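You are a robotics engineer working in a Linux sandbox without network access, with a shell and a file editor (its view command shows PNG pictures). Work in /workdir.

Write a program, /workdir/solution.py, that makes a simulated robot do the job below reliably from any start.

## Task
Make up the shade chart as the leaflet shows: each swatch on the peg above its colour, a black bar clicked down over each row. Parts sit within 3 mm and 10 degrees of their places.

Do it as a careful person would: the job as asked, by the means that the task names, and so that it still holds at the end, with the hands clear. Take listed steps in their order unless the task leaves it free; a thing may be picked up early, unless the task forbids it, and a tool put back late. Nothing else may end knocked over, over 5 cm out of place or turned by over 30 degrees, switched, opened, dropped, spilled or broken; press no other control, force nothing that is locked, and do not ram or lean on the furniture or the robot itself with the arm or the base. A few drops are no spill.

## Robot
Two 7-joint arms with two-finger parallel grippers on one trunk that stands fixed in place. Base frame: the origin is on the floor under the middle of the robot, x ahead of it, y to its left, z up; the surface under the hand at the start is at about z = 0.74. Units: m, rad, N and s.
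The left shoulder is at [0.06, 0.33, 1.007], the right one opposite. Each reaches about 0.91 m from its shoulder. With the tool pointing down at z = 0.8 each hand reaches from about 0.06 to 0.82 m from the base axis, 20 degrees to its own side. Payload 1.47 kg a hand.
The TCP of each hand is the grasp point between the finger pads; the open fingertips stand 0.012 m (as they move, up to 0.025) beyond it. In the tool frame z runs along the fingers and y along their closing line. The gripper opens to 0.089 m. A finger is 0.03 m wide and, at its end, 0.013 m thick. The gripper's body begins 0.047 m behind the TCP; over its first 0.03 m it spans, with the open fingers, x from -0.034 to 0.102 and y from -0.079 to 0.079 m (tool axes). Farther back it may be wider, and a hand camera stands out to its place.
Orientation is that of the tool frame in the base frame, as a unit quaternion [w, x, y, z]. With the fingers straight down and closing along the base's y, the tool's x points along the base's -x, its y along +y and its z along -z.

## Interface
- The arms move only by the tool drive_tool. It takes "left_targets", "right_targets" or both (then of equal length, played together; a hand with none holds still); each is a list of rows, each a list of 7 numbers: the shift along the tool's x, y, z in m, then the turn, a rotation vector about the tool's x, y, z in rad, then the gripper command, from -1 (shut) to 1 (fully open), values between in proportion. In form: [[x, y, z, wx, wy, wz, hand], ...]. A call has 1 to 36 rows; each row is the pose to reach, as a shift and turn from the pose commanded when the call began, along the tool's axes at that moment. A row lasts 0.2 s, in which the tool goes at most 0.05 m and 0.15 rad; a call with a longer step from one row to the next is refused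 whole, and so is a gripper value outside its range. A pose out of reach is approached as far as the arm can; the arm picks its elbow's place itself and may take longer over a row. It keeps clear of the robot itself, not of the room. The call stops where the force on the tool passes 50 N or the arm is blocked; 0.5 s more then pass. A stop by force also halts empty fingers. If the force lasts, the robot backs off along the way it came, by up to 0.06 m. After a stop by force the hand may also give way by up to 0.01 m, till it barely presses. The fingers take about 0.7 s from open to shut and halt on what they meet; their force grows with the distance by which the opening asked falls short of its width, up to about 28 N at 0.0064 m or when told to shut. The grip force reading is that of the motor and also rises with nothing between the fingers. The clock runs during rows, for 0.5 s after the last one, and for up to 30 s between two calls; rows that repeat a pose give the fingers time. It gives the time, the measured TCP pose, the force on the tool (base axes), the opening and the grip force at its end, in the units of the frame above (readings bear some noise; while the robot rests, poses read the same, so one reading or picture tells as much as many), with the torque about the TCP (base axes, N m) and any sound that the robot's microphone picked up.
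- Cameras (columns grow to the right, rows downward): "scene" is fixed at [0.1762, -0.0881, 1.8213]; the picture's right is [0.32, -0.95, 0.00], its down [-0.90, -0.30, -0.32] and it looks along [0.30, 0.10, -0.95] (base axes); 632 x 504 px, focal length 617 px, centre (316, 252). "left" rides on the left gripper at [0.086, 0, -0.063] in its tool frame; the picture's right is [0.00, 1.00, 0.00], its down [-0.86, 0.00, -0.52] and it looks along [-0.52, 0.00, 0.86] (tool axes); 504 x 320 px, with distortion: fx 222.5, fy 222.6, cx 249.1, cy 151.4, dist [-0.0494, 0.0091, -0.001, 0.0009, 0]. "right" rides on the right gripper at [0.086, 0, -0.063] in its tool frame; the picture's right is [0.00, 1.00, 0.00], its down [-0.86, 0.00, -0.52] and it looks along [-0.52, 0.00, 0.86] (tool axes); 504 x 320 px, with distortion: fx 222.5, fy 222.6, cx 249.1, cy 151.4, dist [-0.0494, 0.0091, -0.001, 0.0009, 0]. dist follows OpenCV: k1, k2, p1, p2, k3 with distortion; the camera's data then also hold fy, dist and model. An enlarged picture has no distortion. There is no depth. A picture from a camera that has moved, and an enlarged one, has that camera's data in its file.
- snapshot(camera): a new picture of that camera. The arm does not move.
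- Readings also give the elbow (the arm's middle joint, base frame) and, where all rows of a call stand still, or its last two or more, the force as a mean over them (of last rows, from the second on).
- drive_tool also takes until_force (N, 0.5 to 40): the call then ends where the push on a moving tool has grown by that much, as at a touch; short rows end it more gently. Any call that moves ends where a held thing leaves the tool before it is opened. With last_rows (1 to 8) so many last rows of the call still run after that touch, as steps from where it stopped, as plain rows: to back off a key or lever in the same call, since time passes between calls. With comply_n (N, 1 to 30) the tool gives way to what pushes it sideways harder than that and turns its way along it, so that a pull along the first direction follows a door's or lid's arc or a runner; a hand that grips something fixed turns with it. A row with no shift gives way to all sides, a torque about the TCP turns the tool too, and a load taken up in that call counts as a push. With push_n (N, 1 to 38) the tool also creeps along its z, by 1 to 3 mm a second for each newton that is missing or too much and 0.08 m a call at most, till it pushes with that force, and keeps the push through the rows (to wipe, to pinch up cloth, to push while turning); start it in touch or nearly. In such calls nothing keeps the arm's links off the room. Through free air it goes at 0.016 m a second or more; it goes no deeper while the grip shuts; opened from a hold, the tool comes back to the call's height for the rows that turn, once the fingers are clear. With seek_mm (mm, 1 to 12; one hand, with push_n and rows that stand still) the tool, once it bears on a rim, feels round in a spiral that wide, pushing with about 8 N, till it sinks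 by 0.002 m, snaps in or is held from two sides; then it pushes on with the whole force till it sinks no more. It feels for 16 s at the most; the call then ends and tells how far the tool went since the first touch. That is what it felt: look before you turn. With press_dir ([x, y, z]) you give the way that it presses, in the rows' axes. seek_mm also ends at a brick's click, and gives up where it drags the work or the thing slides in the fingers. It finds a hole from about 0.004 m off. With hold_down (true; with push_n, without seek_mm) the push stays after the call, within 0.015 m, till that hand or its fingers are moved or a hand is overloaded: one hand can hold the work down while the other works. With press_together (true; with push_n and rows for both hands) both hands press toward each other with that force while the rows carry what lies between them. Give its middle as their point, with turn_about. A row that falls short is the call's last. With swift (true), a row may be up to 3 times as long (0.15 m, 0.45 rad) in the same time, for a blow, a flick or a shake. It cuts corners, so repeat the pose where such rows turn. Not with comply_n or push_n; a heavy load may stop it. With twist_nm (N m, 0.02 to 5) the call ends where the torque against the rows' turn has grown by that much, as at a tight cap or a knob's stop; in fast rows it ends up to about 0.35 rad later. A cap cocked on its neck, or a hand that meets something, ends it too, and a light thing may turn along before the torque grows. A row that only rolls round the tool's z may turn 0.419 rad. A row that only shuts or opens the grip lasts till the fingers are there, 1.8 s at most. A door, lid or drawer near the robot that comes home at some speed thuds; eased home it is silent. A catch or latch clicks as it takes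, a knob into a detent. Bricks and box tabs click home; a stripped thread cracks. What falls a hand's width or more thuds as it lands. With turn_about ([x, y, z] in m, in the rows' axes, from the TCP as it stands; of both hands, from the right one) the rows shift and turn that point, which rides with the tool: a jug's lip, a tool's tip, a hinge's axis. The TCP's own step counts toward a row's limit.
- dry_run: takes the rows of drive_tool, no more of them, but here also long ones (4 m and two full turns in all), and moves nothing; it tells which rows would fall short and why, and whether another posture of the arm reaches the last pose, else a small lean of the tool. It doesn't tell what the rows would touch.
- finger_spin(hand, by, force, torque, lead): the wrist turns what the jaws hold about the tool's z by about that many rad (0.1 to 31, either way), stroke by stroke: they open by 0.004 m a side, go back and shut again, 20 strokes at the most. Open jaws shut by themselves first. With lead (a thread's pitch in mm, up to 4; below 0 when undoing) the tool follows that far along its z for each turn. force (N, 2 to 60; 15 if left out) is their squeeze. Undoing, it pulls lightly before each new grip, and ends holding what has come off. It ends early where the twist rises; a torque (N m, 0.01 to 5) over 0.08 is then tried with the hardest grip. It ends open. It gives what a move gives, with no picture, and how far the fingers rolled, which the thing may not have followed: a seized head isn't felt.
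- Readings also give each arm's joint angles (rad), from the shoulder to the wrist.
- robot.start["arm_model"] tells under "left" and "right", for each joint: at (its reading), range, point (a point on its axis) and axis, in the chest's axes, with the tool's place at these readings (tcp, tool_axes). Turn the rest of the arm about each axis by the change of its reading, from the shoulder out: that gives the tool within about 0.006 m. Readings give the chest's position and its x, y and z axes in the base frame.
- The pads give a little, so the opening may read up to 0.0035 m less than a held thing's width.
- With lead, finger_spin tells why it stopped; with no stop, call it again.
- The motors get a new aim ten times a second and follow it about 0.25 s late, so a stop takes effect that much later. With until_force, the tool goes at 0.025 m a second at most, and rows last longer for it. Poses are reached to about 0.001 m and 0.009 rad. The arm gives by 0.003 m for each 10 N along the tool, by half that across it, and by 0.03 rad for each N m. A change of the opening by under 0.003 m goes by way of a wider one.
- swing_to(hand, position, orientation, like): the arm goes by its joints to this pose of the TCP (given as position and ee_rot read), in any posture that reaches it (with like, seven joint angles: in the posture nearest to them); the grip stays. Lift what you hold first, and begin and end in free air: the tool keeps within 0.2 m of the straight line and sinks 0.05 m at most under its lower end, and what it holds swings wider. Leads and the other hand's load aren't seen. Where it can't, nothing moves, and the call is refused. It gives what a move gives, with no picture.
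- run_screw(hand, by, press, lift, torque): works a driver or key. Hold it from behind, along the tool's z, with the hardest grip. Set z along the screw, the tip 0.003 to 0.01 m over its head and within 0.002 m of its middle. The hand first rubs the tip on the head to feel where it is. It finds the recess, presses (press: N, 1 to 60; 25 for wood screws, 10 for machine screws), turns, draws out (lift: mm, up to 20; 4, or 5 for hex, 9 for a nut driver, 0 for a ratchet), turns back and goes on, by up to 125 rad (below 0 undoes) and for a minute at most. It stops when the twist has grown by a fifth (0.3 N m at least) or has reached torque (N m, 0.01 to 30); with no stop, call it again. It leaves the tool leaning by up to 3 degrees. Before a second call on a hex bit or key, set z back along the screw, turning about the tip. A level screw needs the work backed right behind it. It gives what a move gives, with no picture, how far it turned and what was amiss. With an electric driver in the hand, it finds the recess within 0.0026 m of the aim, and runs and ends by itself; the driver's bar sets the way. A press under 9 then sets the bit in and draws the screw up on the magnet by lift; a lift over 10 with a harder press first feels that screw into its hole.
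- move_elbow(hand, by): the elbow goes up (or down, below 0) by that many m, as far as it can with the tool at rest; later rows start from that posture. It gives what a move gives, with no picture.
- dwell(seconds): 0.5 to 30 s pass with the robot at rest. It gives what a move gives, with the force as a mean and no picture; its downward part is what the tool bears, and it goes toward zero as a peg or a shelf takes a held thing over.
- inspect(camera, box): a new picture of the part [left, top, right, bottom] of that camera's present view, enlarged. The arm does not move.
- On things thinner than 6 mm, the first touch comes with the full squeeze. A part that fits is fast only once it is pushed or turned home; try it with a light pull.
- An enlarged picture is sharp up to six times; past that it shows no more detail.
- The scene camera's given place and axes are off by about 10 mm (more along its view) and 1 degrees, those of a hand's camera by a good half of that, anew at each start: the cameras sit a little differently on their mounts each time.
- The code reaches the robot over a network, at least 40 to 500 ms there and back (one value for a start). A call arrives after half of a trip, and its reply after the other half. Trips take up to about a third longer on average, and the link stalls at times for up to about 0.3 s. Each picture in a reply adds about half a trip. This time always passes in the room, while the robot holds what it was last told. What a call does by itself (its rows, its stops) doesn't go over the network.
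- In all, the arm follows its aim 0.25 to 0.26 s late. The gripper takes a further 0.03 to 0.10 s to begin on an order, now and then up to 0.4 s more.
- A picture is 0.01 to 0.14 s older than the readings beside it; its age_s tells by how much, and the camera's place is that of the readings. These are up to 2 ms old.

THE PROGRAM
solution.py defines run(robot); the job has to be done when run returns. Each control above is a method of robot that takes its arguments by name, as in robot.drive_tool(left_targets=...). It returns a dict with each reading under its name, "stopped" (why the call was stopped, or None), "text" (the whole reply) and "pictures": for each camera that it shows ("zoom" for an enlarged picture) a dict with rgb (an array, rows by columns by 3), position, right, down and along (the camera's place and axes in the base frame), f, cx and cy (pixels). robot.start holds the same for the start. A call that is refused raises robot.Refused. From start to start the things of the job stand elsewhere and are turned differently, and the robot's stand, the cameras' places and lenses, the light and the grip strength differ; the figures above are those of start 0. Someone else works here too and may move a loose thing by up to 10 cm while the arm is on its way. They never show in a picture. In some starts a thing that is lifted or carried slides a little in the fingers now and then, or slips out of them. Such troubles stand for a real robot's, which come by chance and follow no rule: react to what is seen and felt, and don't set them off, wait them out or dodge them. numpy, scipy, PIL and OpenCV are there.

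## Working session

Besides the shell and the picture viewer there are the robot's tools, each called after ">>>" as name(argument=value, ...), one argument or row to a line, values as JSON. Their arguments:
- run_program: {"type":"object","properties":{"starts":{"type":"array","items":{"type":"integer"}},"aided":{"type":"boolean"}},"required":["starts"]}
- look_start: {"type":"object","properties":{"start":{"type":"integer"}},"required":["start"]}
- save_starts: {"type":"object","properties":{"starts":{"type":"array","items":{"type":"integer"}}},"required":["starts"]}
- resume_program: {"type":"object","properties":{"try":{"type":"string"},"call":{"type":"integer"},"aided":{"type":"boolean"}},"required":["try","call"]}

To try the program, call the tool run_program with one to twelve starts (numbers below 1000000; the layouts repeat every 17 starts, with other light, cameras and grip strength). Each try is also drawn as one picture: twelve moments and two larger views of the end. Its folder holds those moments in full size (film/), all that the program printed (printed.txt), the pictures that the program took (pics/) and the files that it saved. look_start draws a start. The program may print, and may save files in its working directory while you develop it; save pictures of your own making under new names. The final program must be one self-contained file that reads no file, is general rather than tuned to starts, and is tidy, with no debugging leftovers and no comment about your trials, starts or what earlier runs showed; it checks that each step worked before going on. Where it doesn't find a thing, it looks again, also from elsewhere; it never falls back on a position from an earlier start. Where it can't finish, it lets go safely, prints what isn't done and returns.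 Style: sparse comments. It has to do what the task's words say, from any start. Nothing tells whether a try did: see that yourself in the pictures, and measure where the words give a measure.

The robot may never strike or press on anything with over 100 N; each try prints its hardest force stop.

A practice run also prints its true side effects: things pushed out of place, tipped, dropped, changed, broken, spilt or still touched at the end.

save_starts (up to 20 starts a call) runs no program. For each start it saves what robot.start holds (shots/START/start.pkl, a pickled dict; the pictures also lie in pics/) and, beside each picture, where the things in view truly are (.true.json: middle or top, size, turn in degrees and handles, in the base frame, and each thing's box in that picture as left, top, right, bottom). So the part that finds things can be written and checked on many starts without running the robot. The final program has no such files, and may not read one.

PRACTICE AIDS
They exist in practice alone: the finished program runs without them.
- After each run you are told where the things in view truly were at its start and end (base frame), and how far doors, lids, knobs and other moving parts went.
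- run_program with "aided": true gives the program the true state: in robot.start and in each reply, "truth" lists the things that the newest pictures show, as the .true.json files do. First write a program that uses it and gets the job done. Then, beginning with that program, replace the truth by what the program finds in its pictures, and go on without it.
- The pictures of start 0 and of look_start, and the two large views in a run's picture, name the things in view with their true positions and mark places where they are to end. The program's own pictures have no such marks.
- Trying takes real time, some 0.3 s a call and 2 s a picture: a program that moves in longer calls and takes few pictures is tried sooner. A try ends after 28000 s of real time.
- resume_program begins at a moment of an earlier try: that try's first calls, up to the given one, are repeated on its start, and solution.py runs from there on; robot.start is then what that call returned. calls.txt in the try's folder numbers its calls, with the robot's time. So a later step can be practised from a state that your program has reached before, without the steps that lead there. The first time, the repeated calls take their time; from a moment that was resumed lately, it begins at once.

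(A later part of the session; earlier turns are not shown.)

```bash
cd /workdir; cat src/p6_body.py src/p7_plan.py src/p8_arm.py
```

```text
def revolve(axis, angles):
    K, a = np.cross(np.eye(3), axis), angles[:, None, None]
    return np.eye(3) + np.sin(a) * K + (1 - np.cos(a)) * (K @ K)


class Linkage:
    """The kinematics and the bulk of one arm, for many postures at once."""

    # Spheres in the tool frame: x, y, z, radius.
    HAND = np.array([(x, y, z, 0.022) for x in (-0.014, 0.014) for y in (-0.058, 0, 0.058) for z in (-0.067, -0.11)]
                    + [(0.086, 0, -0.065, 0.024), (0.05, 0, -0.075, 0.025), (0, 0, -0.15, 0.048)])
    TIPS = np.array([(x, y, z, 0.006) for x in (-0.011, 0.011) for y, z in ((-0.05, 0.006), (0, 0.019), (0.05, 0.006))])

    def __init__(self, start, side):
        model = start['arm_model'][side]
        self.outward = 1 if side == 'left' else -1
        self.at, limits = np.array(model['at']), np.array(model['range'])
        self.points = np.array(model['point']) + start['chest position']
        self.axes = np.array(model['axis']) / norm(model['axis'], axis=1)[:, None]
        self.tool = pose(*(np.array(model['tcp']) + start['chest position']))
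        self.tool[:3, :3] = Rotation.from_matrix(np.transpose(model['tool_axes'])).as_matrix()
        self.shoulder = self.points[0]
        self.low = np.maximum(limits[:, 0] + 0.12, (-9, -9, -9, 0.62, -9, 0.33, -9))
        self.high = np.minimum(limits[:, 1] - 0.12, (9, 9, 9, 2.85, 9, 2.1, 9))

    def forward(self, q):
        T = np.tile(np.eye(4), (len(q), 1, 1))
        points, axes = [], []
        for i in range(7):
            points.append(apply(T, self.points[i]))
            axes.append(T[:, :3, :3] @ self.axes[i])
            T[:, :3, :3] = T[:, :3, :3] @ revolve(self.axes[i], q[:, i] - self.at[i])
            T[:, :3, 3] = points[-1] - T[:, :3, :3] @ self.points[i]
        return T @ self.tool, np.stack(points, 1), np.stack(axes, 1)

    def guess(self, targets, swivel):
        reach = apply(targets, (0, 0, -0.247)) - self.shoulder
        q = np.tile([0, 0.5, 0, 1.6, 0, 1.0, 0], (len(targets), 1))
        q[:, 2] = 2 * swivel * self.axes[0, 2]
        q[:, 0] = np.arctan2(reach[:, 1], reach[:, 0]) * self.axes[0, 2] - q[:, 2]
        tool, _, axes = self.forward(q)
        D = inv(tool) @ targets
        q[:, 6] = np.arctan2(D[:, 1, 0] - D[:, 0, 1], D[:, 0, 0] + D[:, 1, 1]) * (axes[:, 6] * tool[:, :3, 2]).sum(1)
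        return q

    def converge(self, q, targets, swivel=None):
        """Move postures to the targets, by the least motion unless the elbow's swivel to the right is given."""
        q, todo = q.copy(), np.arange(len(q))
        for _ in range(20):
            tool, points, axes = self.forward(q[todo])
            turn = Rotation.from_matrix(targets[todo, :3, :3] @ np.swapaxes(tool[:, :3, :3], 1, 2)).as_rotvec()
            error = np.c_[targets[todo, :3, 3] - tool[:, :3, 3], 0.3 * turn]
            J = np.concatenate([np.cross(axes, tool[:, None, :3, 3] - points), 0.3 * axes], 2)
            if swivel is not None:
                error = np.c_[error, 0.3 * (swivel[todo] - axes[:, 3, 2])]
                J = np.concatenate([J, 0.3 * np.cross(axes, axes[:, 3:4])[..., 2:] * (np.arange(7) < 3)[:, None]], 2)
            step = np.linalg.solve(J @ np.swapaxes(J, 1, 2) + 2e-5 * np.eye(7), J @ error[..., None])[..., 0]
            q[todo] += step / np.maximum(1, abs(step).max(1, keepdims=True) / 0.5)
            q[:, [3, 5]] = np.maximum(q[:, [3, 5]], self.low[[3, 5]] + 1e-3)
            todo = todo[norm(error, axis=1) > 3e-4]
            if not len(todo):
                break
        return q, ~np.isin(np.arange(len(q)), todo)

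    def in_range(self, q):
        return ((q > self.low) & (q < self.high)).all(1)

    def solve(self, targets, swivel):
        """Postures that reach the targets, and which of them do."""
        q, good = self.converge(self.guess(targets, swivel), targets, swivel)
        twisted = np.cos(q[:, 2]) < 0
        q[twisted, :3] = q[twisted, :3] * (1, -1, 1) + (np.pi, 0, np.pi)
        q = (q + np.pi) % (2 * np.pi) - np.pi
        return q, good & self.in_range(q)

    def spheres(self, q):
        """The tool's poses, and middles and radii of spheres that cover column, upper arm, forearm and hand."""
        tool, points, axes = self.forward(q)
        shoulder, elbow, wrist, out = points[:, 1], points[:, 3], points[:, 5], self.outward * axes
        links = [shoulder - (0, 0, 0.16), shoulder - (0, 0, 0.08), shoulder, (shoulder + points[:, 2]) / 2, points[:, 2],
                 elbow + 0.085 * out[:, 3], elbow + 0.02 * out[:, 3], 0.65 * elbow + 0.35 * wrist,
                 0.3 * elbow + 0.7 * wrist + 0.06 * out[:, 5], wrist + 0.072 * out[:, 5], wrist, points[:, 6]]
        middles = np.concatenate([np.stack(links, 1), apply(tool, self.HAND[:, :3])], 1)
        return tool, middles, np.r_[np.full(len(links), 0.05), self.HAND[:, 3]]


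class Room:
    """What the arms have to keep clear of."""

    def __init__(self, wall, board, leaflet):
        self.wall, self.board, self.leaflet = wall, board, leaflet

    def upright_gaps(self, middles, radii):
        x, y, z = np.moveaxis(apply(inv(self.leaflet), middles), -1, 0)
        sine, cosine = np.sin(LEAFLET_LEAN), np.cos(LEAFLET_LEAN)
        leaflet = np.max([z * cosine - x * sine, abs(y) - LEAFLET_WIDTH / 2, z - LEAFLET_LENGTH * sine], 0)
        behind = self.leaflet[0, 3] + 0.22 - middles[..., 0]
        return (np.stack([self.wall - middles[..., 1], leaflet, behind], 1) - radii).min(-1)

    def off_board(self, points):
        """How far outside the board's outline points are."""
        return (abs(apply(inv(self.board), points)[..., :2]) - BOARD[:2]).max(-1)

    def height(self, middles, radii):
        """Above the table, or above the pegs where the board is."""
        pegs = BOARD[2] + PEG_TOP
        return (middles[..., 2] - radii - TABLE - np.clip(pegs + radii - self.off_board(middles), 0, pegs)).min(-1)


class Planner:
    """Finds postures for one arm and ways between them."""

    SWIVELS = (0.3, 0.1, 0.55)
    MARGINS = np.array([0.012, 0.02, 0.02, 0.04, 0.04, 0.008, 0.03])
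    # At the work the hand moves slowly, so it may come this much nearer if it has to.
    SLACK = np.array([0.006, 0.014, 0, 0, 0, 0, np.inf])

    def __init__(self, start, side, room):
        self.linkage, self.room = Linkage(start, side), room
        self.q = self.rest = np.array(start[side + '_joint angles'])
        self.other, self.random = None, np.random.default_rng(0)

    def gaps(self, q, load):
        """Room to spare toward wall, leaflet, back wall, the arm itself, the resting arm, and under hand and load."""
        tool, middles, radii = self.linkage.spheres(q)
        _, others, other_radii = self.other.linkage.spheres(self.other.rest[None])
        apart = (cdist(middles.reshape(-1, 3), others[0]) - other_radii).min(1).reshape(len(q), -1) - radii
        folded = norm(middles[:, 9:, None] - middles[:, None, :4], axis=-1).min(2) - radii[9:] - radii[0]
        load = np.vstack([Linkage.TIPS, load])
        ends = apply(tool, load[:, :3])
        upright = self.room.upright_gaps(np.concatenate([middles, ends], 1), np.r_[radii, load[:, 3]])
        heights = np.c_[self.room.height(middles, radii), self.room.height(ends, load[:, 3])]
        return tool, np.c_[upright, folded.min(1), apart.min(1), heights] - self.MARGINS

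    def postures(self, chains, load=NO_LOAD):
        """For each chain of tool poses the best posture at its first pose, and its cost (infinite if there is none)."""
        swivel = np.repeat(self.SWIVELS, len(chains))
        chains = np.concatenate([chains] * len(self.SWIVELS))
        first, good = self.linkage.solve(chains[:, 0], swivel)
        cost = np.where(good, 0.3 * abs(swivel - self.SWIVELS[0]), np.inf)
        for k in range(chains.shape[1]):
            live = np.flatnonzero(np.isfinite(cost))
            if not len(live):
                break
            q, good = self.linkage.converge(first[live], chains[live, k])
            gaps = self.gaps(q, load)[1]
            good &= self.linkage.in_range(q) & (gaps > -self.SLACK).all(1) & (abs(q - first[live]).max(1) < 1)
            gap = gaps[:, :5].min(1)
            strains = (15 * (0.03 - gap), -600 * gap, 0.3 - abs(q[:, 1]), 0.9 - q[:, 3],
                       0.6 * (abs(q[:, 4]) - 1.6), 0.55 - q[:, 5])
            cost[live] += np.where(good, np.maximum(strains, 0).sum(0) / chains.shape[1], np.inf)
        cost = cost.reshape(len(self.SWIVELS), -1)
        return first.reshape(*cost.shape, 7)[cost.argmin(0), np.arange(cost.shape[1])], cost.min(0)

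    def swings(self, starts, ends, load, least):
        """The lengths of straight swings in joint space; infinite where one is not clear or strays."""
        along = np.linspace(0, 1, 20)[:, None]
        tool, gaps = self.gaps((starts[:, None] + along * (ends - starts)[:, None]).reshape(-1, 7), load)
        path = tool[:, :3, 3].reshape(len(starts), -1, 3)
        stray = norm(path - path[:, :1] - along * (path[:, -1:] - path[:, :1]), axis=-1).max(1)
        sink = path[:, [0, -1], 2].min(1) - path[..., 2].min(1)
        clear = (gaps >= least).reshape(len(starts), -1).all(1) & (stray < 0.15) & (sink < 0.035)
        return np.where(clear, norm(np.diff(path, axis=1) * (1, 1, 2), axis=-1).sum(1) + 0.05 * norm(ends - starts, axis=1), np.inf)

    def route(self, start, goal, load, direct=True):
        """The postures to swing through on the way to the goal, or None."""
        least = np.minimum(self.gaps(np.array([start, goal]), load)[1].min(0) - 0.004, 0)
        if direct and np.isfinite(self.swings(start[None], goal[None], load, least)[0]):
            return [goal]
        for spread in (0.08, 0.2, 0.4):
            share = np.repeat(self.random.uniform(0.1, 0.9, (150, 2)), (6, 1), axis=1)
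            vias = start + share * (goal - start) + self.random.normal(0, spread, (150, 7))
            vias = np.clip(vias, self.linkage.low, self.linkage.high)
            vias = vias[(self.gaps(vias, load)[1] > 0.005).all(1)]
            if len(vias):
                length = sum(self.swings(vias, np.tile(end, (len(vias), 1)), load, least) for end in (start, goal))
                if np.isfinite(length.min()):
                    return [vias[length.argmin()], goal]
        return None


def twist(T):
    return np.r_[T[:3, 3], Rotation.from_matrix(T[:3, :3]).as_rotvec()]


class Arm(Planner):
    """One arm with its hand and camera."""

    PARKING = {'left': (0.33, 0.30, 1.1), 'right': (0.36, -0.46, 1.0)}

    def __init__(self, robot, side, room):
        super().__init__(robot.start, side, room)
        self.robot, self.side = robot, side
        self.read(robot.start)
        self.lens, self.lens_tool, self.aim = Picture(robot.start['pictures'][side]), self.T, self.T
        self.mount, self.width, self.parked = np.zeros(6), FULL_OPEN, False
        self.held, self.bulk, self.heard = None, NO_LOAD, ''

    @property
    def load(self):
        return NO_LOAD if self.held is None else np.c_[apply(self.held, self.bulk[:, :3]), self.bulk[:, 3]]

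    def read(self, reply):
        w, *xyz = reply[self.side + '_ee_rot']
        self.T = pose(*reply[self.side + '_position'])
        self.T[:3, :3] = Rotation.from_quat([*xyz, w]).as_matrix()
        self.q = np.array(reply[self.side + '_joint angles'])
        self.opening, self.force = reply[self.side + '_opening'], np.array(reply[self.side + '_contact_force'])

    def command(self, control, target, **arguments):
        """Send a move; tell whether something stopped it."""
        try:
            reply = control(**arguments)
        except self.robot.Refused as refusal:
            raise NoWay(f'the {self.side} arm was refused a move: {refusal}') from refusal
        self.read(reply)
        self.aim, self.parked = self.T if reply['stopped'] else target, False
        self.heard += ''.join(line for line in reply['text'].splitlines() if line.startswith('heard'))
        if self.held is not None and self.opening < 0.006:
            self.held = None
            raise Lost('it slipped out of the fingers')
        return bool(reply['stopped'])

    def slide(self, target, **options):
        """A straight move of the tool; it makes up for most of the last move's error."""
        row = twist(inv(self.T) @ target) - 0.3 * twist(inv(self.T) @ self.aim)
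        n = int(min(36, 1 + max(norm(row[:3]) / 0.025, norm(row[3:]) / 0.12)))
        rows = [[*(row * k / n).tolist(), 2 * self.width / FULL_OPEN - 1] for k in range(1, n + 1)]
        return self.command(self.robot.drive_tool, target, **{self.side + '_targets': rows}, **options)

    def grip(self, width):
        self.width = min(float(width), FULL_OPEN)
        self.command(self.robot.drive_tool, self.aim, **{self.side + '_targets': [[0.0] * 6 + [2 * self.width / FULL_OPEN - 1]]})

    def descend(self, target, heights, force):
        """Step down toward a pose until the hand meets that force; tell how far above the pose it then is."""
        for height in heights:
            if self.slide(raised(target, height), until_force=force) or self.force[2] > force:
                break
        return self.T[2, 3] - target[2, 3]

    def rise(self):
        """Straight up, and back along the fingers, until the hand is over everything on the table."""
        if self.gaps(self.q[None], self.load)[1][0, -2:].min() < 0.01:
            start = self.T
            self.slide(raised(start, 0.02))
            self.slide(approach(start)[0])

    def release(self, play):
        width, self.held = self.opening + play, None
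        self.grip(width)
        self.rise()

    def swing(self, goal):
        """In stages where the load would tip far in one go."""
        up = self.linkage.forward(np.linspace(self.q, goal, 20))[0][:, 2, :3]
        tipping = 0 if self.held is None else norm(np.diff(up, axis=0), axis=1).sum()
        for q in np.linspace(self.q, goal, 2 + int(tipping / 0.45))[1:]:
            target = self.linkage.forward(q[None])[0][0]
            *xyz, w = Rotation.from_matrix(target[:3, :3]).as_quat().tolist()
            if self.command(self.robot.swing_to, target, hand=self.side, position=target[:3, 3].tolist(),
                            orientation=[w, *xyz], like=q.tolist()):
                raise Trouble(f'the {self.side} arm was stopped on its way')

    def detour(self, goal):
        """A way to a posture by way of one high over the table."""
        middle = self.room.board[:3, 3] + (-0.05, 0.15 * self.linkage.outward, 0)
        stops, cost = self.postures(self.lookouts(middle, 0.28)[0][:, None], self.load)
        for k in np.argsort(cost + abs(stops - (self.q + goal) / 2).max(1))[:4]:
            legs = self.route(self.q, stops[k], self.load), self.route(stops[k], goal, self.load)
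            if np.isfinite(cost[k]) and all(legs):
                return legs[0] + legs[1]
        raise NoWay(f'the {self.side} arm finds no way')

    def travel(self, goal):
        """Swing to a posture; where a swing is refused, try another way."""
        for attempt in range(3):
            way = self.route(self.q, goal, self.load, direct=attempt == 0) or self.detour(goal)
            with contextlib.suppress(NoWay):
                for q in way:
                    self.swing(q)
                return
        raise NoWay(f'the {self.side} arm is refused every way')

    def go(self, chains, penalty=0.0):
        """Go to the first pose of the best of these chains of poses, and tell which that is."""
        self.rise()
        q, cost = self.postures(chains, self.load)
        cost += penalty + 0.06 * abs(q - self.q).max(1)
        for k in np.argsort(cost)[:min(5, np.isfinite(cost).sum())]:
            with contextlib.suppress(NoWay):
                self.travel(q[k])
                return k
        raise NoWay(f'the {self.side} arm cannot get there')

    def park(self):
        if not self.parked:
            poses = pose(*self.PARKING[self.side], self.linkage.outward * np.arange(0, 3, 0.5)) @ TOOL_DOWN
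            self.go(poses[:, None], np.arange(len(poses)))
            self.rest, self.parked = self.q, True

    def take_turn(self):
        """Get the other arm out of the way, and the fingers out of the camera's view."""
        self.other.park()
        if self.held is None and self.width < FULL_OPEN:
            self.rise()
            self.grip(FULL_OPEN)

    def lookouts(self, point, distance):
        """Tool poses from which the camera faces a point, and how slanted each view is."""
        yaw, lean, aside = grid(np.linspace(-np.pi, np.pi, 12, endpoint=False), (-0.2, 0.1, 0.4, 0.7), (0.1, 0.3)).T
        T = pose(*point, yaw, lean) @ TOOL_DOWN
        sight = np.stack([-np.sin(CAMERA_TILT - aside), 0 * yaw, np.cos(CAMERA_TILT - aside)], -1)
        return T @ pose(*(-distance * sight - CAMERA).T), abs(CAMERA_TILT - aside - lean)

    def look(self, points=None):
        """A picture from the hand's camera, enlarged to these points of the room if any are given."""
        if points is None:
            picture = Picture(self.robot.snapshot(camera=self.side)['pictures'][self.side], self.mount)
        else:
            picture = Picture(self.robot.inspect(camera=self.side, box=self.window(points))['pictures']['zoom'], self.mount)
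        finger = np.vstack([grid((-PAD, PAD), (0, 0.013), [0]), grid((-PAD, PAD), (0, 0.022), [-0.055])])
        for side in (1, -1):
            picture.hide(apply(self.T, (finger + (0, self.opening / 2, fingertip(self.opening))) * (1, side, 1)))
        return picture

    def window(self, points):
        pixels = self.lens.remount(self.mount).project(apply(self.lens_tool @ inv(self.T), points))
        size = np.array(self.lens.log.shape[1::-1])
        pixels = np.clip(pixels, 0, size)
        half = size / 2 * np.clip(1.2 * (np.ptp(pixels, axis=0) / size).max(), 0.2, 1)
        middle = np.clip((pixels.min(0) + pixels.max(0)) / 2, half, size - half)
        return np.r_[middle - half, middle + half].round().astype(int).tolist()

    def views(self, point, distances, half=None):
        """Pictures of a place: the first from straight above, the others from directions as different as can be."""
        self.take_turn()
        pictures, taken = [], []
        for distance in distances:
            poses, slant = self.lookouts(point, distance)
            places, axes = apply(poses, CAMERA) - point, poses[:, :3, :3].reshape(-1, 9)
            traits = np.c_[2 * places / distance, axes]
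            taken.append(traits[self.go(poses[:, None], -cdist(traits, taken).min(1) if taken else slant)])
            pictures.append(self.look(None if half is None else point + grid((-half, half), (-half, half), [0])))
        return pictures
```

```bash
cd /workdir; cat src/p9_job.py
```

```text
class Part:
    """A loose part: its seat in the board's frame, and where it lies (None while that is not known)."""

    def __init__(self, name, seat):
        self.name, self.seat = name, seat
        self.T, self.done, self.touched, self.effort = None, False, False, 0
        self.attitude = pose()

    def in_seat(self, board, distance, angle):
        if self.T is None:
            return False
        seat, middle = board @ self.seat, self.points.mean(0)
        return norm(apply(self.T, middle) - apply(seat, middle)) < distance and difference(self.T, seat)[1] < angle


class Swatch(Part):
    model, points = staticmethod(swatch_model), SWATCH_POINTS
    bulk = np.array([(0, 0, 0.008, 0.008), (-0.045, 0, 0.008, 0.01)])
    # The ways onto the seat, and how deep the peg goes in.
    entries, entry_penalties = pose()[None], np.zeros(1)
    depth = PEG_TOP

    @staticmethod
    def grips(T):
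        return Grips.on_tab() if T[2, 2] > 0 else Grips.from_behind(), Grips.anyhow(T)

    @staticmethod
    def match(picture, near):
        """The pose in a picture that should show the part near a pose, or None if it is not there."""
        T, quality = fit([picture], swatch_model, loose(near), (0.002, 0.002, 0.0005, 0.06, 0.01, 0.01), 0.002)
        return face_up([picture], T) if quality > 0.55 else None


class Bar(Part):
    model, points = staticmethod(bar_model), BAR_POINTS
    bulk = grid(np.linspace(-0.11, 0.11, 5), [0], [0.007], [0.008])
    turns = grid((0, np.pi), (0, -0.12, 0.12, -0.2, 0.2, -0.26, 0.26, -0.32, 0.32))
    entries, entry_penalties = pose(yaw=turns[:, 0], roll=turns[:, 1]), 12 * abs(turns[:, 1])
    depth = POST_TOP - POST_SHOULDER

    @staticmethod
    def grips(T):
        return Grips.on_bar(),

    @staticmethod
    def match(picture, near):
        T, quality = fit_bar([picture], near, (0.002, 0.0015, 0.0015, 0.01, 0.012, 0.005))
        return T if quality > 0.55 else None


class Scene:
    """What is known of the table, and the looks that keep it up to date."""

    def __init__(self, robot):
        self.robot, self.random = robot, np.random.default_rng(0)
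        pictures = [Picture(data) for data in robot.start['pictures'].values()]
        board = self.spot_board(pictures)
        self.room = Room(min(find_wall(pictures, board), 0.5) - 0.02, board, find_leaflet(pictures, board) @ pose(-0.02))
        self.arms = self.left, self.right = Arm(robot, 'left', self.room), Arm(robot, 'right', self.room)
        self.left.other, self.right.other = self.right, self.left
        self.swatches = [Swatch(f'swatch {k + 1}', pose(*peg)) for k, peg in enumerate(PEGS)]
        self.bars = [Bar(f'bar {k + 1}', pose(x, 0, POST_SHOULDER, np.pi / 2)) for k, x in enumerate(ROWS)]
        self.parts = self.swatches + self.bars
        self.colours, self.table_points, self.leads = None, [], []

    @staticmethod
    def spot_board(pictures):
        ahead = pose(0.58, 0, TABLE + BOARD[2])
        return max((guess for picture in pictures for guess in board_guesses(picture, ahead, 0.35, np.pi)), key=score)[0]

    def get_bearings(self):
        pictures = self.calibrate(self.right) + self.calibrate(self.left)
        self.colours = dot_colours(pictures[-5:], self.room.board)
        pictures += self.left.views(np.array([self.room.board[0, 3] + 0.06, 0.33, TABLE]), [0.32])
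        self.room.leaflet = find_leaflet(pictures, self.room.board)
        self.room.wall = min(find_wall(pictures, self.room.board), 0.6) - 0.005

    def calibrate(self, arm):
        """Work out from several views of the board where it lies and how the hand's camera sits on its mount."""
        model = board_model()
        for _ in range(4):
            pictures = arm.views(self.room.board[:3, 3], (0.30, 0.22, 0.26, 0.2, 0.24))
            either_way = self.room.board @ pose(yaw=[0, np.pi])
            first, _ = max((find_board(pictures[0], model, near, 0.16, 1.0) for near in either_way), key=score)
            level = pose(*first[:2, 3], TABLE + BOARD[2], heading(first))
            sightings = [Sighting(p, model, find_board(p, model, level, 0.03, 0.15)[0], 0.002) for p in pictures]

            def misses(x):
                for picture in pictures:
                    picture.remount(x[:6])
                return np.concatenate([s.misses(level @ pose(*x[6:])) for s in sightings])

            spread = [0.005] * 3 + [0.008] * 3 + [0.02, 0.02, 0.0005, 0.05]
            x = adjust(misses, np.zeros(10), spread, (30, 10, 4, 2, 1, 1, 1))
            misses(x)
            board = level @ pose(*x[6:])
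            if min(s.agreement(board) for s in sightings) > 0.7:
                arm.mount, self.room.board = x[:6], board
                return pictures
            arm.park()
            self.room.board = self.spot_board([Picture(self.robot.snapshot(camera='scene')['pictures']['scene'])])
        raise Trouble('the board was not found')

    def follow_board(self, picture):
        """The board is loose, so its place is measured anew whenever it matters; tell whether it was seen."""
        model = board_model(*([k for k, part in enumerate(parts) if part.done] for parts in (self.swatches, self.bars)))
        before, doubt = self.room.board, (0.003, 0.003, 0.015)
        board, quality = fit([picture], model, lying(before), doubt, 0.003)
        if quality < 0.8:
            T, _ = find_board(picture, model, before, 0.13, 0.7)
            moved, better = fit([picture], model, lying(pose(*T[:2, 3], before[2, 3], heading(T))), doubt, 0.003)
            if better > quality + 0.08:
                board, quality = moved, better
        if quality > 0.42:
            self.room.board = board
        return quality > 0.42

    def look_at_board(self, arm):
        for k in range(3):
            picture, = arm.views(self.room.board[:3, 3] + self.jitter(0.02 * k), [0.26 + 0.03 * k])
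            if self.follow_board(picture):
                return
        raise Trouble('the board was not found')

    def board_stays(self, arm, part):
        """A look at the board from where the hand is; tell whether it still lies where it did."""
        before, picture = self.room.board, arm.look()
        picture.hide(apply(part.T if arm.held is None else arm.T @ arm.held, part.points))
        if self.follow_board(picture) and difference(before, self.room.board)[0] < 0.008:
            return True
        self.room.board = before
        self.look_at_board(arm)
        return False

    def jitter(self, size):
        return self.random.uniform(-size, size, 3) * (1, 1, 0)

    def nearer_arm(self, point):
        return self.left if point[1] > self.room.board[1, 3] - 0.05 else self.right

    def may_lie_at(self, T):
        """Whether a loose part could be there: not in the leaflet or the robot, and not a seated one."""
        if T[0, 3] < 0.16 or self.room.upright_gaps(T[None, None, :3, 3], 0).min() < 0:
            return False
        place = apply(inv(self.room.board), T[:3, 3])[:2]
        return not any(part.done and norm(part.seat[:2, 3] - place) < 0.008 for part in self.parts)

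    def may_lie_flat_at(self, T):
        outside = self.room.off_board(T[:3, 3])
        return self.may_lie_at(T) and (outside < 0.012 if T[2, 3] > TABLE + BOARD[2] / 2 else outside > -0.005)

    def on_board(self, T, points):
        return self.room.off_board(apply(T, points)).min() < -0.004

    def swatch_lookouts(self):
        """Places to look at: where something was lost, beside the board, and then all round."""
        x, y = self.room.board[:2, 3]
        near, far = y + 0.21, self.room.wall - 0.13
        beside = [(x - 0.11, near), (x + 0.05, near), (x + 0.21, near), (x + 0.21, far), (x + 0.05, far), (x - 0.11, far)]
        around = grid(x + np.array([-0.16, -0.02, 0.12, 0.26]), np.arange(y - 0.22, far + 0.1, 0.15))
        around = sorted(around, key=lambda at: norm(at - (self.leads + [(x, near)])[0]))
        return [np.array([*at, TABLE]) + self.jitter(0.015) for at in self.leads + beside + around]

    def survey_swatches(self):
        """Find all loose swatches and tell them apart by matching their colours to the dots."""
        wanted = [k for k, swatch in enumerate(self.swatches) if not swatch.done]
        found, matches = [], {}
        for centre in self.swatch_lookouts():
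            try:
                picture, = self.nearer_arm(centre).views(centre, [0.28], 0.095)
            except NoWay:
                continue
            for level in (0, BOARD[2]):
                found = distinct(found + find_swatches(picture, centre + (0, 0, level), 0.17, self.may_lie_flat_at), same_tab)
            if found:
                poses, qualities, colours = zip(*found)
                costs = colour_costs(colours, self.colours[wanted])
                pairs = zip(*linear_sum_assignment(costs - 0.3 * np.array(qualities)[:, None]))
                matches = {wanted[j]: poses[i] for i, j in pairs if costs[i, j] < 0.3}
            if len(matches) == len(wanted):
                break
        for k in wanted:
            self.swatches[k].T = matches.get(k)
        self.table_points += [apply(T, SWATCH_POINTS) for T in matches.values()]

    def survey_bars(self):
        """The bars are all alike; one that has fallen on the board is taken first, else the one that lies most freely."""
        wanted = [bar for bar in self.bars if not bar.done]
        x, y = self.room.board[:2, 3]
        found = []
        for at in self.leads + [(x, y - 0.26), (x - 0.1, y - 0.36), (x + 0.1, y - 0.36), (x, y), (x, y + 0.26)]:
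            centre = np.array([*at, TABLE]) + self.jitter(0.015)
            with contextlib.suppress(NoWay):
                pictures = self.nearer_arm(centre).views(centre, [0.33] * 4, 0.17)
                found = distinct(found + find_bars(pictures, centre, 0.26, self.may_lie_at), in_line)
            if len(found) >= len(wanted):
                break
        for bar, finding in itertools.zip_longest(wanted, found[:len(wanted)]):
            bar.T = finding and finding[0]
        grips = Grips.on_bar()

        def hindrance(bar):
            crowded, _ = crowding(bar.T @ grips.poses, grips.widths, self.room, self.obstacles(bar))
            return not self.on_board(bar.T, bar.points), (crowded + grips.penalties).min()

        for bar, T in zip(wanted, [bar.T for bar in sorted(wanted[:len(found)], key=hindrance)]):
            bar.T = T

    def review(self):
        """Check place and colour of the seated swatches that no bar holds yet."""
        self.look_at_board(self.left)
        colours = {}
        for row, bar in zip(np.arange(len(PEGS)).reshape(len(ROWS), -1), self.bars):
            seated = [k for k in row if self.swatches[k].done and not bar.done]
            if not seated:
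                continue
            seats = self.room.board @ pose(*PEGS[seated].T)
            picture = self.left.look(np.vstack(apply(seats, SWATCH_POINTS)))
            for other in self.bars:
                if other.T is not None:
                    picture.hide(apply(other.T, BAR_POINTS))
            for k, seat in zip(seated, seats):
                swatch, colour = self.swatches[k], tuft_colour(picture, seat)
                swatch.T = swatch.match(picture, seat)
                swatch.done = swatch.in_seat(self.room.board, 0.003, 0.16)
                if swatch.done and np.isfinite(colour).all():
                    colours[k] = colour
        if colours:
            order = np.array(list(colours))
            _, best = linear_sum_assignment(colour_costs(list(colours.values()), self.colours[order]))
            for k in order[order != order[best]]:
                self.swatches[k].T, self.swatches[k].done = None, False

    def survey(self, part):
        if isinstance(part, Bar):
            self.look_at_board(self.right)
            self.survey_bars()
            self.review()
        else:
            self.review()
            self.survey_swatches()
        if part.T is None:
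            raise Lost('it was not found')

    def examine(self, swatch):
        """A swatch that has fallen may lie in any attitude, so it is looked at from three sides."""
        middle = apply(swatch.T, swatch.points.mean(0))
        pictures = self.nearer_arm(middle).views(middle, [0.18] * 3, 0.045)
        T, quality = fit(pictures, swatch_model, loose(swatch.T), SWATCH_DOUBT, 0.003)
        if quality < 0.5:
            raise Lost('it is no longer where it was')
        swatch.T, _ = fit(pictures, swatch_model, loose(face_up(pictures, T)), (0.001, 0.001, 0.001, 0.02, 0.05, 0.05), 0.001)
        swatch.done = swatch.in_seat(self.room.board, 0.003, 0.12)

    @staticmethod
    def measure_hold(arm, part):
        """How the part sits between the fingers. One view tells little of depth, so that is kept unless nothing fits."""
        T, pivot = arm.T @ arm.held, arm.T @ pose(z=TIP - 0.005)
        points = apply(T, part.points)
        picture = arm.look(points[norm(points - apply(arm.T, CAMERA), axis=1) < 0.14])

        def shifted(x, y, yaw, pitch, z=0):
            return pivot @ pose(x, y, z, yaw, pitch) @ inv(pivot) @ T

        found, quality = fit([picture], part.model, shifted, (0.0015, 0.0004, 0.005, 0.04), 0.0015)
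        if quality < 0.62:
            slid, better = fit([picture], part.model, shifted, (0.004, 0.0004, 0.005, 0.15, 0.0025), 0.002)
            if better > quality + 0.12:
                found, quality = slid, better
        if quality < 0.4:
            raise Trouble('it has shifted in the fingers')
        arm.held = inv(arm.T) @ found

    def obstacles(self, part):
        board = self.room.board
        others = [apply(board @ p.seat if p.done else p.T, p.points) for p in self.parts
                  if p is not part and (p.done or p.T is not None)]
        return np.vstack([apply(board, BOARD_POINTS), *others])


class Job(Scene):
    PATIENCE = 36
    DETOUR = 6
    # The hand's attitude in which a swatch gripped from behind stands on its tuft, ready to topple face up.
    TOPPLING = pose(yaw=np.pi, pitch=-0.85) @ TOOL_DOWN

    def __init__(self, robot):
        super().__init__(robot)
        self.tried = []

    def carry_out(self):
        self.get_bearings()
        while wanted := next((part for part in self.parts if not part.done), None):
            if wanted.effort > self.PATIENCE:
                raise Trouble(f'{wanted.name} does not come to rest in its place')
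            self.advance(wanted)

    def advance(self, wanted):
        """One step toward seating the part; anything else that lies on the board is cleared away first."""
        strays = (p for p in self.parts if p is not wanted and not p.done and p.T is not None and self.on_board(p.T, p.points))
        part = next(strays, wanted)
        wanted.effort += 1
        try:
            if part.T is None:
                self.survey(part)
            else:
                self.handle(part, part is wanted)
        except Trouble as trouble:
            self.let_go(part)
            part.T, part.touched = None, True
            wanted.effort += 2
            if wanted.effort > self.PATIENCE:
                raise Trouble(f'{part.name}: {trouble}') from trouble
        if part.done:
            self.leads = []

    def handle(self, part, to_seat):
        self.leads = [part.T[:2, 3]]
        if isinstance(part, Swatch) and (part.touched or not np.allclose(part.T[2], (0, 0, 1, TABLE))):
            self.examine(part)
        if not part.done:
            arm, use = self.pick_up(part, to_seat)
            if to_seat and use == 'seat' and np.isfinite(self.seating_costs(arm, part, arm.held[None])[0]):
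                self.put_on(arm, part)
            else:
                place = self.set_down(arm, part)
                part.T = place if use == 'seat' else None

    def seating_costs(self, arm, part, holds):
        """How hard it is for the arm to reach the seat with the part held in each of these ways."""
        targets = self.room.board @ part.seat @ part.entries @ inv(holds)[:, None]
        costs = arm.postures(approach(targets.reshape(-1, 4, 4)))[1]
        return (costs.reshape(len(holds), -1) + part.entry_penalties).min(1)

    def grip_penalties(self, arm, part, grips):
        """What speaks against each grip wherever the part lies, with the cost of what has to follow."""
        if grips.use == 'seat':
            return grips.penalties + np.minimum(self.seating_costs(arm, part, inv(grips.poses)), self.DETOUR)
        return grips.penalties + (self.DETOUR + 1) * (grips.use == 'shift')

    def choose_grip(self, part, to_seat):
        """The arm and the kind of grip that are best for the part, with the penalty and the play of each such grip."""
        options = []
        for grips in part.grips(part.T):
            tools = part.T @ grips.poses
            crowded, plays = crowding(tools, grips.widths, self.room, self.obstacles(part))
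            for earlier in self.tried:
                crowded += 2 * (abs((tools - earlier) / (0.4, 0.4, 0.4, 0.012)).max((1, 2)) < 1)
            for arm in self.arms:
                penalties = crowded + (self.grip_penalties(arm, part, grips) if to_seat else grips.penalties)
                costs = penalties + arm.postures(approach(tools))[1] + 0.3 * arm.parked
                options.append(((arm, grips, penalties, plays), -costs.min(), tools[costs.argmin()]))
        choice, _, tool = max(options, key=score)
        self.tried.append(tool)
        return choice

    def pick_up(self, part, to_seat):
        arm, grips, penalties, plays = self.choose_grip(part, to_seat)
        arm.take_turn()
        k = arm.go(approach(part.T @ grips.poses), penalties)
        T = part.match(arm.look(apply(part.T, part.points)), part.T)
        if T is None or difference(T, part.T)[1] > 0.5:
            raise Lost('it no longer lies as it did')
        part.T, part.touched = T, True
        arm.grip(grips.widths[k] + plays[k])
        if arm.descend(T @ grips.poses[k], (0.02, 0.008, 0.003, 0), 3) > 0.004:
            raise Trouble('something is in the way of the fingers')
        if arm.force[2] > 2:
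            arm.slide(raised(arm.T, 0.001))
        arm.grip(0)
        if arm.opening < 0.008 or grips.use != 'shift' and abs(arm.opening - grips.widths[k]) > 0.002:
            raise Lost(f'the fingers closed to {arm.opening:.3f} m')
        # The fingers centre and align what they grip; only its place along the pads varies.
        arm.held, arm.bulk = inv(grips.poses[k]), part.bulk
        arm.held[[0, 2], 3] = (inv(arm.T) @ T)[[0, 2], 3]
        part.attitude = {'seat': pose(), 'turn': self.TOPPLING @ arm.held, 'shift': pose(yaw=-heading(T)) @ T}[grips.use]
        return arm, grips.use

    def hover_over_seat(self, arm, part):
        """Bring the part to just above its seat; give the tool pose that seats it."""
        for attempt in range(4):
            held = arm.held
            k = arm.go(approach(self.room.board @ part.seat @ part.entries @ inv(held)), part.entry_penalties)
            seat = part.seat @ part.entries[k]
            if self.board_stays(arm, part):
                arm.descend(self.room.board @ seat @ inv(held), [part.depth + 0.01], 3)
                steady = attempt > 0 or self.board_stays(arm, part)
                self.measure_hold(arm, part)
                if steady and difference(held, arm.held)[1] < 0.15:
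                    return self.room.board @ seat @ inv(arm.held)
        raise Trouble('it cannot be lined up with its seat')

    def put_on(self, arm, part):
        heights = part.depth * np.array([1.6, 1.3, 1.1, 0.8, 0.5, 0.2, -0.1])
        for x, y in ((-0.0004, 0), (-0.0016, 0), (0.001, 0), (-0.0004, 0.0008), (-0.0004, -0.0008)):
            arm.heard = ''
            target = self.hover_over_seat(arm, part)
            seat = self.room.board @ part.seat
            height = arm.descend(seat @ pose(x, y) @ inv(seat) @ target, heights, 4)
            if height < 0.6 * part.depth:
                break
            if 0.001 < height - part.depth < 0.004:
                # It met the peg early, so it hangs that much lower in the fingers.
                arm.held = inv(arm.T) @ raised(arm.T @ arm.held, part.depth - height)
        else:
            raise Trouble('it does not go onto its seat')
        arm.release(0.006)
        self.leads = [seat[:2, 3]]
        arm.take_turn()
        part.T = part.match(arm.look(apply(seat, part.points)), seat)
        if isinstance(part, Bar):
            self.click_down(arm, part)
        else:
            part.done = part.in_seat(self.room.board, 0.0027, 0.14)

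    def click_down(self, arm, bar):
        """Press on both ends with shut fingers; each end snaps home."""
        yaw, lean = grid(np.linspace(0, 2 * np.pi, 12, endpoint=False), (0, 0.25, 0.5, 0.75, 0.95)).T
        lies_well = bar.in_seat(self.room.board, 0.005, 0.03)
        bar.T = self.room.board @ bar.seat
        for force in (12, 24):
            arm.take_turn()
            self.board_stays(arm, bar)
            arm.grip(0)
            heights = []
            for end in (-0.08, 0.08):
                poses = self.room.board @ bar.seat @ hand_poses(end, 0, yaw, lean, BAR[2])
                target = poses[arm.go(approach(poses), lean + 0.3 * abs(np.sin(yaw)))]
                heights.append(arm.descend(target, (0.012, 0.005, 0.002, 0, -0.002, -0.004, -0.007, -0.01), force))
                arm.rise()
            level = max(np.abs(heights)) < 0.0025
            if level and arm.heard.count('snap') >= 2:
                break
        if not (level and ('snap' in arm.heard or lies_well)):
            raise Trouble('it does not click down')
        bar.done = True
        for other in self.bars:
            other.T = None

    def ease(self, part, poses):
        """The cost of the best way onward for the part from each of these poses."""
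        grips, costs = part.grips(poses[0])[0], []
        for arm in self.arms:
            penalties = self.grip_penalties(arm, part, grips)
            for k in np.argsort(penalties)[:6]:
                tools = poses @ grips.poses[k]
                crowded, _ = crowding(tools, np.full(len(tools), grips.widths[k]), self.room, self.obstacles(part))
                costs.append(penalties[k] + crowded + arm.postures(approach(tools))[1])
        return np.minimum(np.min(costs, 0), 2 * self.DETOUR)

    def free_places(self, part):
        """Level poses on the bare table, amid what was seen to lie on it, and what speaks against each."""
        x, y, _ = self.room.board[:3, 3] + self.jitter(0.015)
        turns = np.linspace(0, 2 * np.pi, 12, endpoint=False) + self.random.uniform(0, 0.5)
        places = pose(*grid(x + np.arange(-0.18, 0.22, 0.03), y + np.arange(0.17, 0.45, 0.03), [TABLE], turns).T)
        outcomes = places @ resting(pose() if part.attitude[2, 2] > 0 else TURNED_OVER, part.points)
        spines = apply(outcomes, part.bulk[:, :3])[..., :2]
        space = KDTree(self.obstacles(part)[:, :2]).query(spines)[0].min(1)
        known = np.vstack([apply(self.room.board, box(*BOARD[:2], 0)), *self.table_points])
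        sides = ConvexHull(known[:, :2]).equations
        inside = -(spines @ sides[:, :2].T + sides[:, 2]).max((1, 2))
        penalties = 100 * np.maximum(0.04 - space, 0) + 100 * np.maximum(0.03 - inside, 0)
        penalties += 2 * norm(places[:, :2, 3] - (0.58, y + 0.2), axis=1)
        best = np.argsort(penalties + self.random.uniform(0, 0.5, len(places)))[:200]
        return places[best], penalties[best] + self.ease(part, outcomes[best])

    def set_down(self, arm, part):
        """Stand the part in its attitude on a free spot of the table and let go; give its pose there."""
        places, penalties = self.free_places(part)
        places = places @ resting(part.attitude, part.points)
        place = places[arm.go(approach(places @ inv(arm.held)), penalties)]
        self.leads = [place[:2, 3]]
        arm.descend(place @ inv(arm.held), (0.02, 0.008, 0.003, 0, -0.002, -0.004), 2.5)
        arm.release(0.008)
        return place

    def let_go(self, part):
        """Free both hands without dropping anything."""
        for arm in self.arms:
            with contextlib.suppress(Trouble):
                if arm.held is not None:
                    self.set_down(arm, part)
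            with contextlib.suppress(Trouble):
                if arm.held is not None:
                    arm.descend(arm.T, -np.arange(0.03, arm.T[2, 3] - TABLE + 0.03, 0.03), 3)
            if arm.width == 0:
                self.leads = [arm.T[:2, 3]]
                arm.release(0.008)

    def withdraw(self):
        for arm in self.arms:
            with contextlib.suppress(Trouble):
                arm.park()


def run(robot):
    job = Job(robot)
    try:
        job.carry_out()
    except Trouble as trouble:
        missing = ', '.join(part.name for part in job.parts if not part.done)
        print(f'Stopped: {trouble}. Not done: {missing}.')
    job.withdraw()
```

```bash
cd /workdir; cat dev/build.sh; cat dev/harness.py; cat dev/v7.py; cat dev/v6.py; cat dev/load.py; ls dev; ls runs | tail -20
```

```text
#!/bin/bash
cd /workdir; cat src/p*.py > /tmp/body.py
if [ -z "$1" ]; then cp /tmp/body.py solution.py; else cat /tmp/body.py dev/harness.py dev/$1.py > solution.py; fi
python -m py_compile solution.py && wc -l solution.py
import pickle, time as _time, sys as _sys, traceback as _tb
np.set_printoptions(precision=4, suppress=True, linewidth=250)
LOG = []; FITS = []; DBG = open('debug.txt', 'w', buffering=1); SPY = None
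def dbg(*a): print(f'[{SPY.n if SPY else 0} p{len(LOG) - 1}]', *a, file=DBG)
def _stack(k=2, n=5):
    f = _sys._getframe(k); out = []
    while f and len(out) < n:
        if f.f_code.co_name not in ('<genexpr>', 'wrapped', '<lambda>', 'call'): out.append(f.f_code.co_name)
        f = f.f_back
    return out
class Spy:
    def __init__(self, robot):
        self.r, self.start, self.Refused, self.last, self.n = robot, robot.start, robot.Refused, robot.start, 0
        self.truth = robot.start.get('truth'); self.job = None; self.seen = set()
    def __getattr__(self, name):
        def call(**kw):
            try:
                reply = getattr(self.r, name)(**kw)
            except self.Refused as e:
                dbg('REFUSED', name, e, kw); raise
            self.n += 1
            if reply.get('pictures'):
                self.truth = reply.get('truth')
                side = kw['camera']; arm = getattr(self.job, side, None); pic = list(reply['pictures'].values())[0]
                LOG.append(dict(n=self.n, side=side, stack=_stack(), pic=pic, truth=self.truth, T=getattr(arm, 'T', None), mount=getattr(arm, 'mount', None),
                                opening=getattr(arm, 'opening', None), board=self.job.room.board, held=getattr(arm, 'held', None), done=[p.done for p in self.job.swatches + self.job.bars]))
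            else:
                self.last = reply
                notes = [l[:200] for l in reply['text'].split('\n') if not l.startswith(('left_', 'right_', 'chest', 'time', 'stops so far', 'hardest')) and 'changed by as much' not in l and 'joints allow a turn' not in l]
                if notes: dbg('NOTE', name, _stack()[1:4], notes, reply['stopped'] if reply['stopped'] and 'changed by' not in reply['stopped'] else '')
                if name == 'swing_to':
                    dq = abs(np.array(reply[kw['hand'] + '_joint angles']) - kw['like'])
                    if dq.max() > 0.35: dbg('POSTURE', np.round(kw['like'], 2), reply[kw['hand'] + '_joint angles'])
            return reply
        return call
def _err(T, model):
    out = []
    for t in SPY.truth or []:
        c, a = np.array(t['centre']), np.radians(t['yaw'])
        if model is swatch_model and 'swatch' in t['name']: d = apply(inv(T), c) - (-0.023, 0, 0.006); y = a + np.pi / 2 - heading(T)
        elif model is bar_model and t['name'] == 'clamp bar': d = apply(inv(T), c) - (0, 0, 0.0045); y = (a - heading(T) + np.pi / 2) % np.pi - np.pi / 2
        elif model not in (swatch_model, bar_model) and t['name'] == 'shade board': d = (apply(inv(T), c)) * (1, 1, 0); y = a + np.pi / 2 - heading(T)
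        else: continue
        out.append((norm(d), f"true {t['name'].split()[0]} d {np.round(d * 1000, 1)} yaw {np.degrees((y + np.pi) % (2 * np.pi) - np.pi):.1f} tilt {t['tilt']}"))
    return min(out)[1] if out else ''
_fit = fit
def fit(pictures, model, place, spread, gap):
    T, q = _fit(pictures, model, place, spread, gap)
    st = _stack(); T0 = place(*np.zeros(len(spread))); w = twist(inv(T0) @ T)
    FITS.append(dict(pics=[k for k, l in enumerate(LOG) if any(l['pic'] is p.data for p in pictures)], stack=st, T0=T0, T=T, q=q, spread=spread, gap=gap))
    if st[0] not in ('fit_swatch', 'find_board') and not (st[0] == 'fit_bar' and st[1] == 'find_bars' and q < 0.5):
        dbg('  fit', '<'.join(st[:2]), f'q {q:.2f} shift', np.round(w[:3] * 1000, 1), np.round(np.degrees(w[3:]), 1), _err(T, model))
    return T, q
def _wrap(cls, name, before=None, after=None):
    f = getattr(cls, name)
    def wrapped(self, *a, **k):
        if before: dbg(before(self, *a, **k))
        try:
            r = f(self, *a, **k)
        except Trouble as e:
            if not getattr(e, 'told', 0):
                e.told = 1; dbg('TROUBLE in', name, type(e).__name__, e); TROUBLES.append(f'{SPY.n}:{name}:{e}')
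            raise
        if after: dbg(after(self, r, *a, **k))
        return r
    setattr(cls, name, wrapped)
TROUBLES = []; USES = []
_wrap(Job, 'advance', lambda s, p: f'=== {p.name} effort {p.effort} t={SPY.last["time"]}', lambda s, r, p: f'--- done {p.done}')
_wrap(Job, 'handle', lambda s, p, to: f'handle {p.name} to_seat {to} at {p.T[:3, 3]} up {p.T[2, :3]}')
_wrap(Job, 'examine', None, lambda s, r, p: f'examined {p.name} at {p.T[:3, 3]} up {p.T[2, :3]} done {p.done} {_err(p.T, swatch_model)}')
_wrap(Job, 'choose_grip', None, lambda s, r, p, to: f'chose {r[0].side} {r[1].use} least penalty {r[2].min():.1f}')
_wrap(Job, 'calibrate', None, lambda s, r, a: f'cal {a.side} {a.mount} board {s.room.board[:3, 3]} {heading(s.room.board):.3f} {_err(s.room.board, None)}')
_wrap(Job, 'get_bearings', None, lambda s, r: f'wall {s.room.wall:.3f} leaflet {s.room.leaflet[:3, 3]} {heading(s.room.leaflet):.2f}')
_wrap(Job, 'survey', lambda s, p: f'survey leads {s.leads}', lambda s, r, p: 'surveyed ' + ' '.join(f'{q.name}:{None if q.T is None else np.round(q.T[:3, 3], 3)}' for q in (s.swatches if p in s.swatches else s.bars) if not q.done))
_wrap(Job, 'pick_up', None, lambda s, r, p, to: (USES.append(p.name.split()[1] + r[1]) if r[1] != 'seat' else None) or f'picked {r[0].side} {r[1]} opening {r[0].opening} held {np.round(r[0].held[:3, 3] * 1000, 1)} lean {np.degrees(np.arccos(min(1, -r[0].T[2, 2]))):.0f} cam side {r[0].held[0, 0]:.1f}')
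for _n in ('put_on', 'set_down', 'review', 'let_go', 'click_down', 'hover_over_seat'): _wrap(Job, _n, lambda s, *a, _n=_n: _n)
_wrap(Arm, 'descend', None, lambda s, r, T, h, f: f'  descend {_stack(3)[0]} to {r * 1000:.1f} F {s.force} off {np.round((s.T[:2, 3] - T[:2, 3]) * 1000, 1)} {s.heard}')
_Job = Job
class Job(_Job):
    def __init__(self, robot):
        SPY.job = self; super().__init__(robot)
_run = run
def run(robot):
    global SPY
    SPY = Spy(robot); t0 = _time.process_time()
    try:
        (experiment if 'experiment' in globals() else _run)(SPY)
    except Exception:
        dbg(_tb.format_exc()); print(_tb.format_exc()[-700:])
    job = SPY.job
    print('t', SPY.last['time'], 'cpu', round(_time.process_time() - t0), 'calls', SPY.n, 'pics', len(LOG), 'effort', ' '.join(str(p.effort) for p in job.parts), *USES, [t[:60] for t in TROUBLES[:6]])
    for l in LOG: l['pic'] = dict(l['pic'], rgb=cv2.imencode('.png', l['pic']['rgb'])[1])
    pickle.dump((LOG, dict(room=vars(job.room), mounts={a.side: a.mount for a in job.arms}, fits=FITS)), open('log.pkl', 'wb'))
from fake import *
L,e=log('022_start14')
j=FJob(14,0,14); a=j.left
for k in (30,90):
    q,g=a.linkage.solve(L[k]['T'][None],np.array([0.3])); tool,pts,ax=a.linkage.forward(q)
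    print(k,q,g); print(apply(inv(tool[0]),pts[0,3:])); print(ax[0,3:]@tool[0,:3,:3]); t,m,r=a.linkage.spheres(q); print(np.c_[m[0],r][5:12], m[0,-1])
ims=[]
for s in (14,0,3,5,9,12):
    st=start(s); P=Picture(st['pictures']['scene']); im=cv2.resize(bright(P,0.8),None,fx=2,fy=2,interpolation=cv2.INTER_CUBIC)
    for side in ('left','right'):
        lk=Linkage(st,side); t,m,r=lk.spheres(np.array([st[side+'_joint angles']]))
        for c,rr in list(zip(m[0],r))[5:12]+[(m[0,-1],r[-1])]:
            u=P.project(c)*2; cv2.circle(im,tuple(u.astype(int)),int(2*rr/P.pixel(c)),(255,0,0),1,cv2.LINE_AA)
    ims.append(small(im,0.55))
write(tile(ims,3))
from fake import *
L,e=log('022_start14')
j=FJob(14,0,14); j.room.wall=e['room']['wall']; j.get_bearings(); a=j.left
for k,l in enumerate(L):
    if l['side']!='left': continue
    for sw in a.SWIVELS:
        q,g=a.linkage.solve(l['T'][None],np.array([sw]))
        tool,m,r=a.linkage.spheres(q); y=m[0,:,1]+r
        if g[0] and y.max()>0.47 and y.argmax()>6: print(k,l['stack'][1:3],sw,q[0].round(2),'max y',y.max().round(3),'sphere',y.argmax(),m[0,y.argmax()],'ys',y[7:12].round(3),y[-1].round(3))
import glob, pickle, time, sys
for f in sorted(glob.glob('/workdir/src/p*.py')): exec(compile(open(f).read(), f, 'exec'))
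from truth import truth, start
np.set_printoptions(precision=4, suppress=True, linewidth=200)
def show(a): return np.clip(np.nan_to_num(np.exp(a))-8,0,255).astype(np.uint8)
def write(im, name='a'): cv2.imwrite(f'/workdir/view/{name}.png', np.ascontiguousarray(im[..., ::-1]))
def tile(ims, cols):
    h=max(i.shape[0] for i in ims); w=max(i.shape[1] for i in ims)
    ims=[np.pad(i,((0,h-i.shape[0]),(0,w-i.shape[1]),(0,0))) for i in ims]; ims+= [0*ims[0]]*(-len(ims)%cols)
    return np.vstack([np.hstack(ims[k:k+cols]) for k in range(0,len(ims),cols)])
def line(im, pic, P, col=(255,0,0), closed=True):
    cv2.polylines(im,[(pic.project(np.array(P))*16).astype(np.int32)],closed,col,1,cv2.LINE_AA,4)
def wrap(a): return (a+np.pi)%(2*np.pi)-np.pi
def true_board(t): return pose(*t['centre'][:2],0.754,np.radians(t['yaw']+90))
def true_swatch(t): return pose(*t['centre'][:2],t['centre'][2]-0.006,np.radians(t['yaw']+90))@pose(0.023)
def log(run):
    L, extra = pickle.load(open(glob.glob(f'/workdir/runs/{run}/log.pkl')[0], 'rb'))
    for l in L:
        l['pic'] = dict(l['pic'], rgb=cv2.imdecode(l['pic']['rgb'], 1))
        l['P'] = Picture(l['pic'], extra['mounts'][l['side']] if l['side'] != 'scene' else np.zeros(6))
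        l['things'] = {t['name']: t for t in l['truth'] or []}
    return L, extra
def small(im, k): return cv2.resize(im, None, fx=k, fy=k, interpolation=cv2.INTER_AREA)
NAMES='black brown beige white red orange yellow pink purple blue green grey'.split()
def dots(im, P, shape, T, col=(255,0,0), k=1):
    for u in P.project(apply(T, shape[:, :3])): cv2.circle(im, tuple((((u+.5)*k-.5)*16).astype(int)), 16, col, -1, cv2.LINE_AA, 4)
def overlay(P, model, T, col=(255,0,0), im=None):
    im = P.data['rgb'].copy() if im is None else im
    dots(im, P, model(apply(inv(T), P.origin)), T, col); return im
def bar_error(T, bars):
    def err(b):
        c=apply(T,(0,0,BAR[2]/2)); a=np.radians(b['yaw']); d=c-b['centre']
        return np.r_[1000*(d[0]*np.cos(a)+d[1]*np.sin(a)),1000*(-d[0]*np.sin(a)+d[1]*np.cos(a)),1000*d[2],np.degrees(wrap(2*(heading(T)-a))/2),abs(np.degrees(np.arcsin(T[2,0])))-b['tilt']]
    return min((err(b) for b in bars),key=norm)
def bright(P,g=0.6): return np.clip((P.data['rgb']/255)**g*255,0,255).astype(np.uint8)
def masked(l):
    P=l['P']; finger = np.vstack([grid((-PAD, PAD), (0, 0.013), [0]), grid((-PAD, PAD), (0, 0.022), [-0.055])])
    for side in (1,-1): P.hide(apply(l['T'], (finger + (0, l['opening'] / 2, fingertip(l['opening']))) * (1, side, 1)))
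    return P
def label(im,t): cv2.putText(im,str(t),(4,14),0,0.5,(255,255,0),1,cv2.LINE_AA); return im
base.py
build.sh
colours.pkl
colours2.pkl
drops.py
e0.py
e1.py
e10.py
e2.py
e3.py
e4.py
e5.py
e6.py
e7.py
e8.py
e9.py
ed.py
fake.py
harness.py
kin.py
load.py
m1.py
m2.py
m3.py
m4.py
m5.py
m6.py
m7.py
mont.py
old
ortho.py
rooms.pkl
t1.py
t10.py
t11.py
t12.py
t13.py
t14.py
t15.py
t16.py
t17.py
t18.py
t19.py
t2.py
t20.py
t21.py
t22.py
t23.py
t24.py
t25.py
t26.py
t27.py
t28.py
t3.py
t4.py
t5.py
t6.py
t7.py
t8.py
t9.py
truth.py
u1.py
u10.py
u11.py
u12.py
u13.py
u14.py
u15.py
u16.py
u17.py
u2.py
u3.py
u4.py
u5.py
u6.py
u7.py
u8.py
u9.py
v1.py
v2.py
v3.py
v4.py
v5.py
v6.py
v7.py
016_start4
016_start6
016_start8
017_start0
017_start11
017_start12
017_start5
017_start7
018_start0
018_start11
018_start15
018_start7
019_start5
020_start6
021_start10
021_start2
021_start6
021_start8
022_start1
022_start14
```

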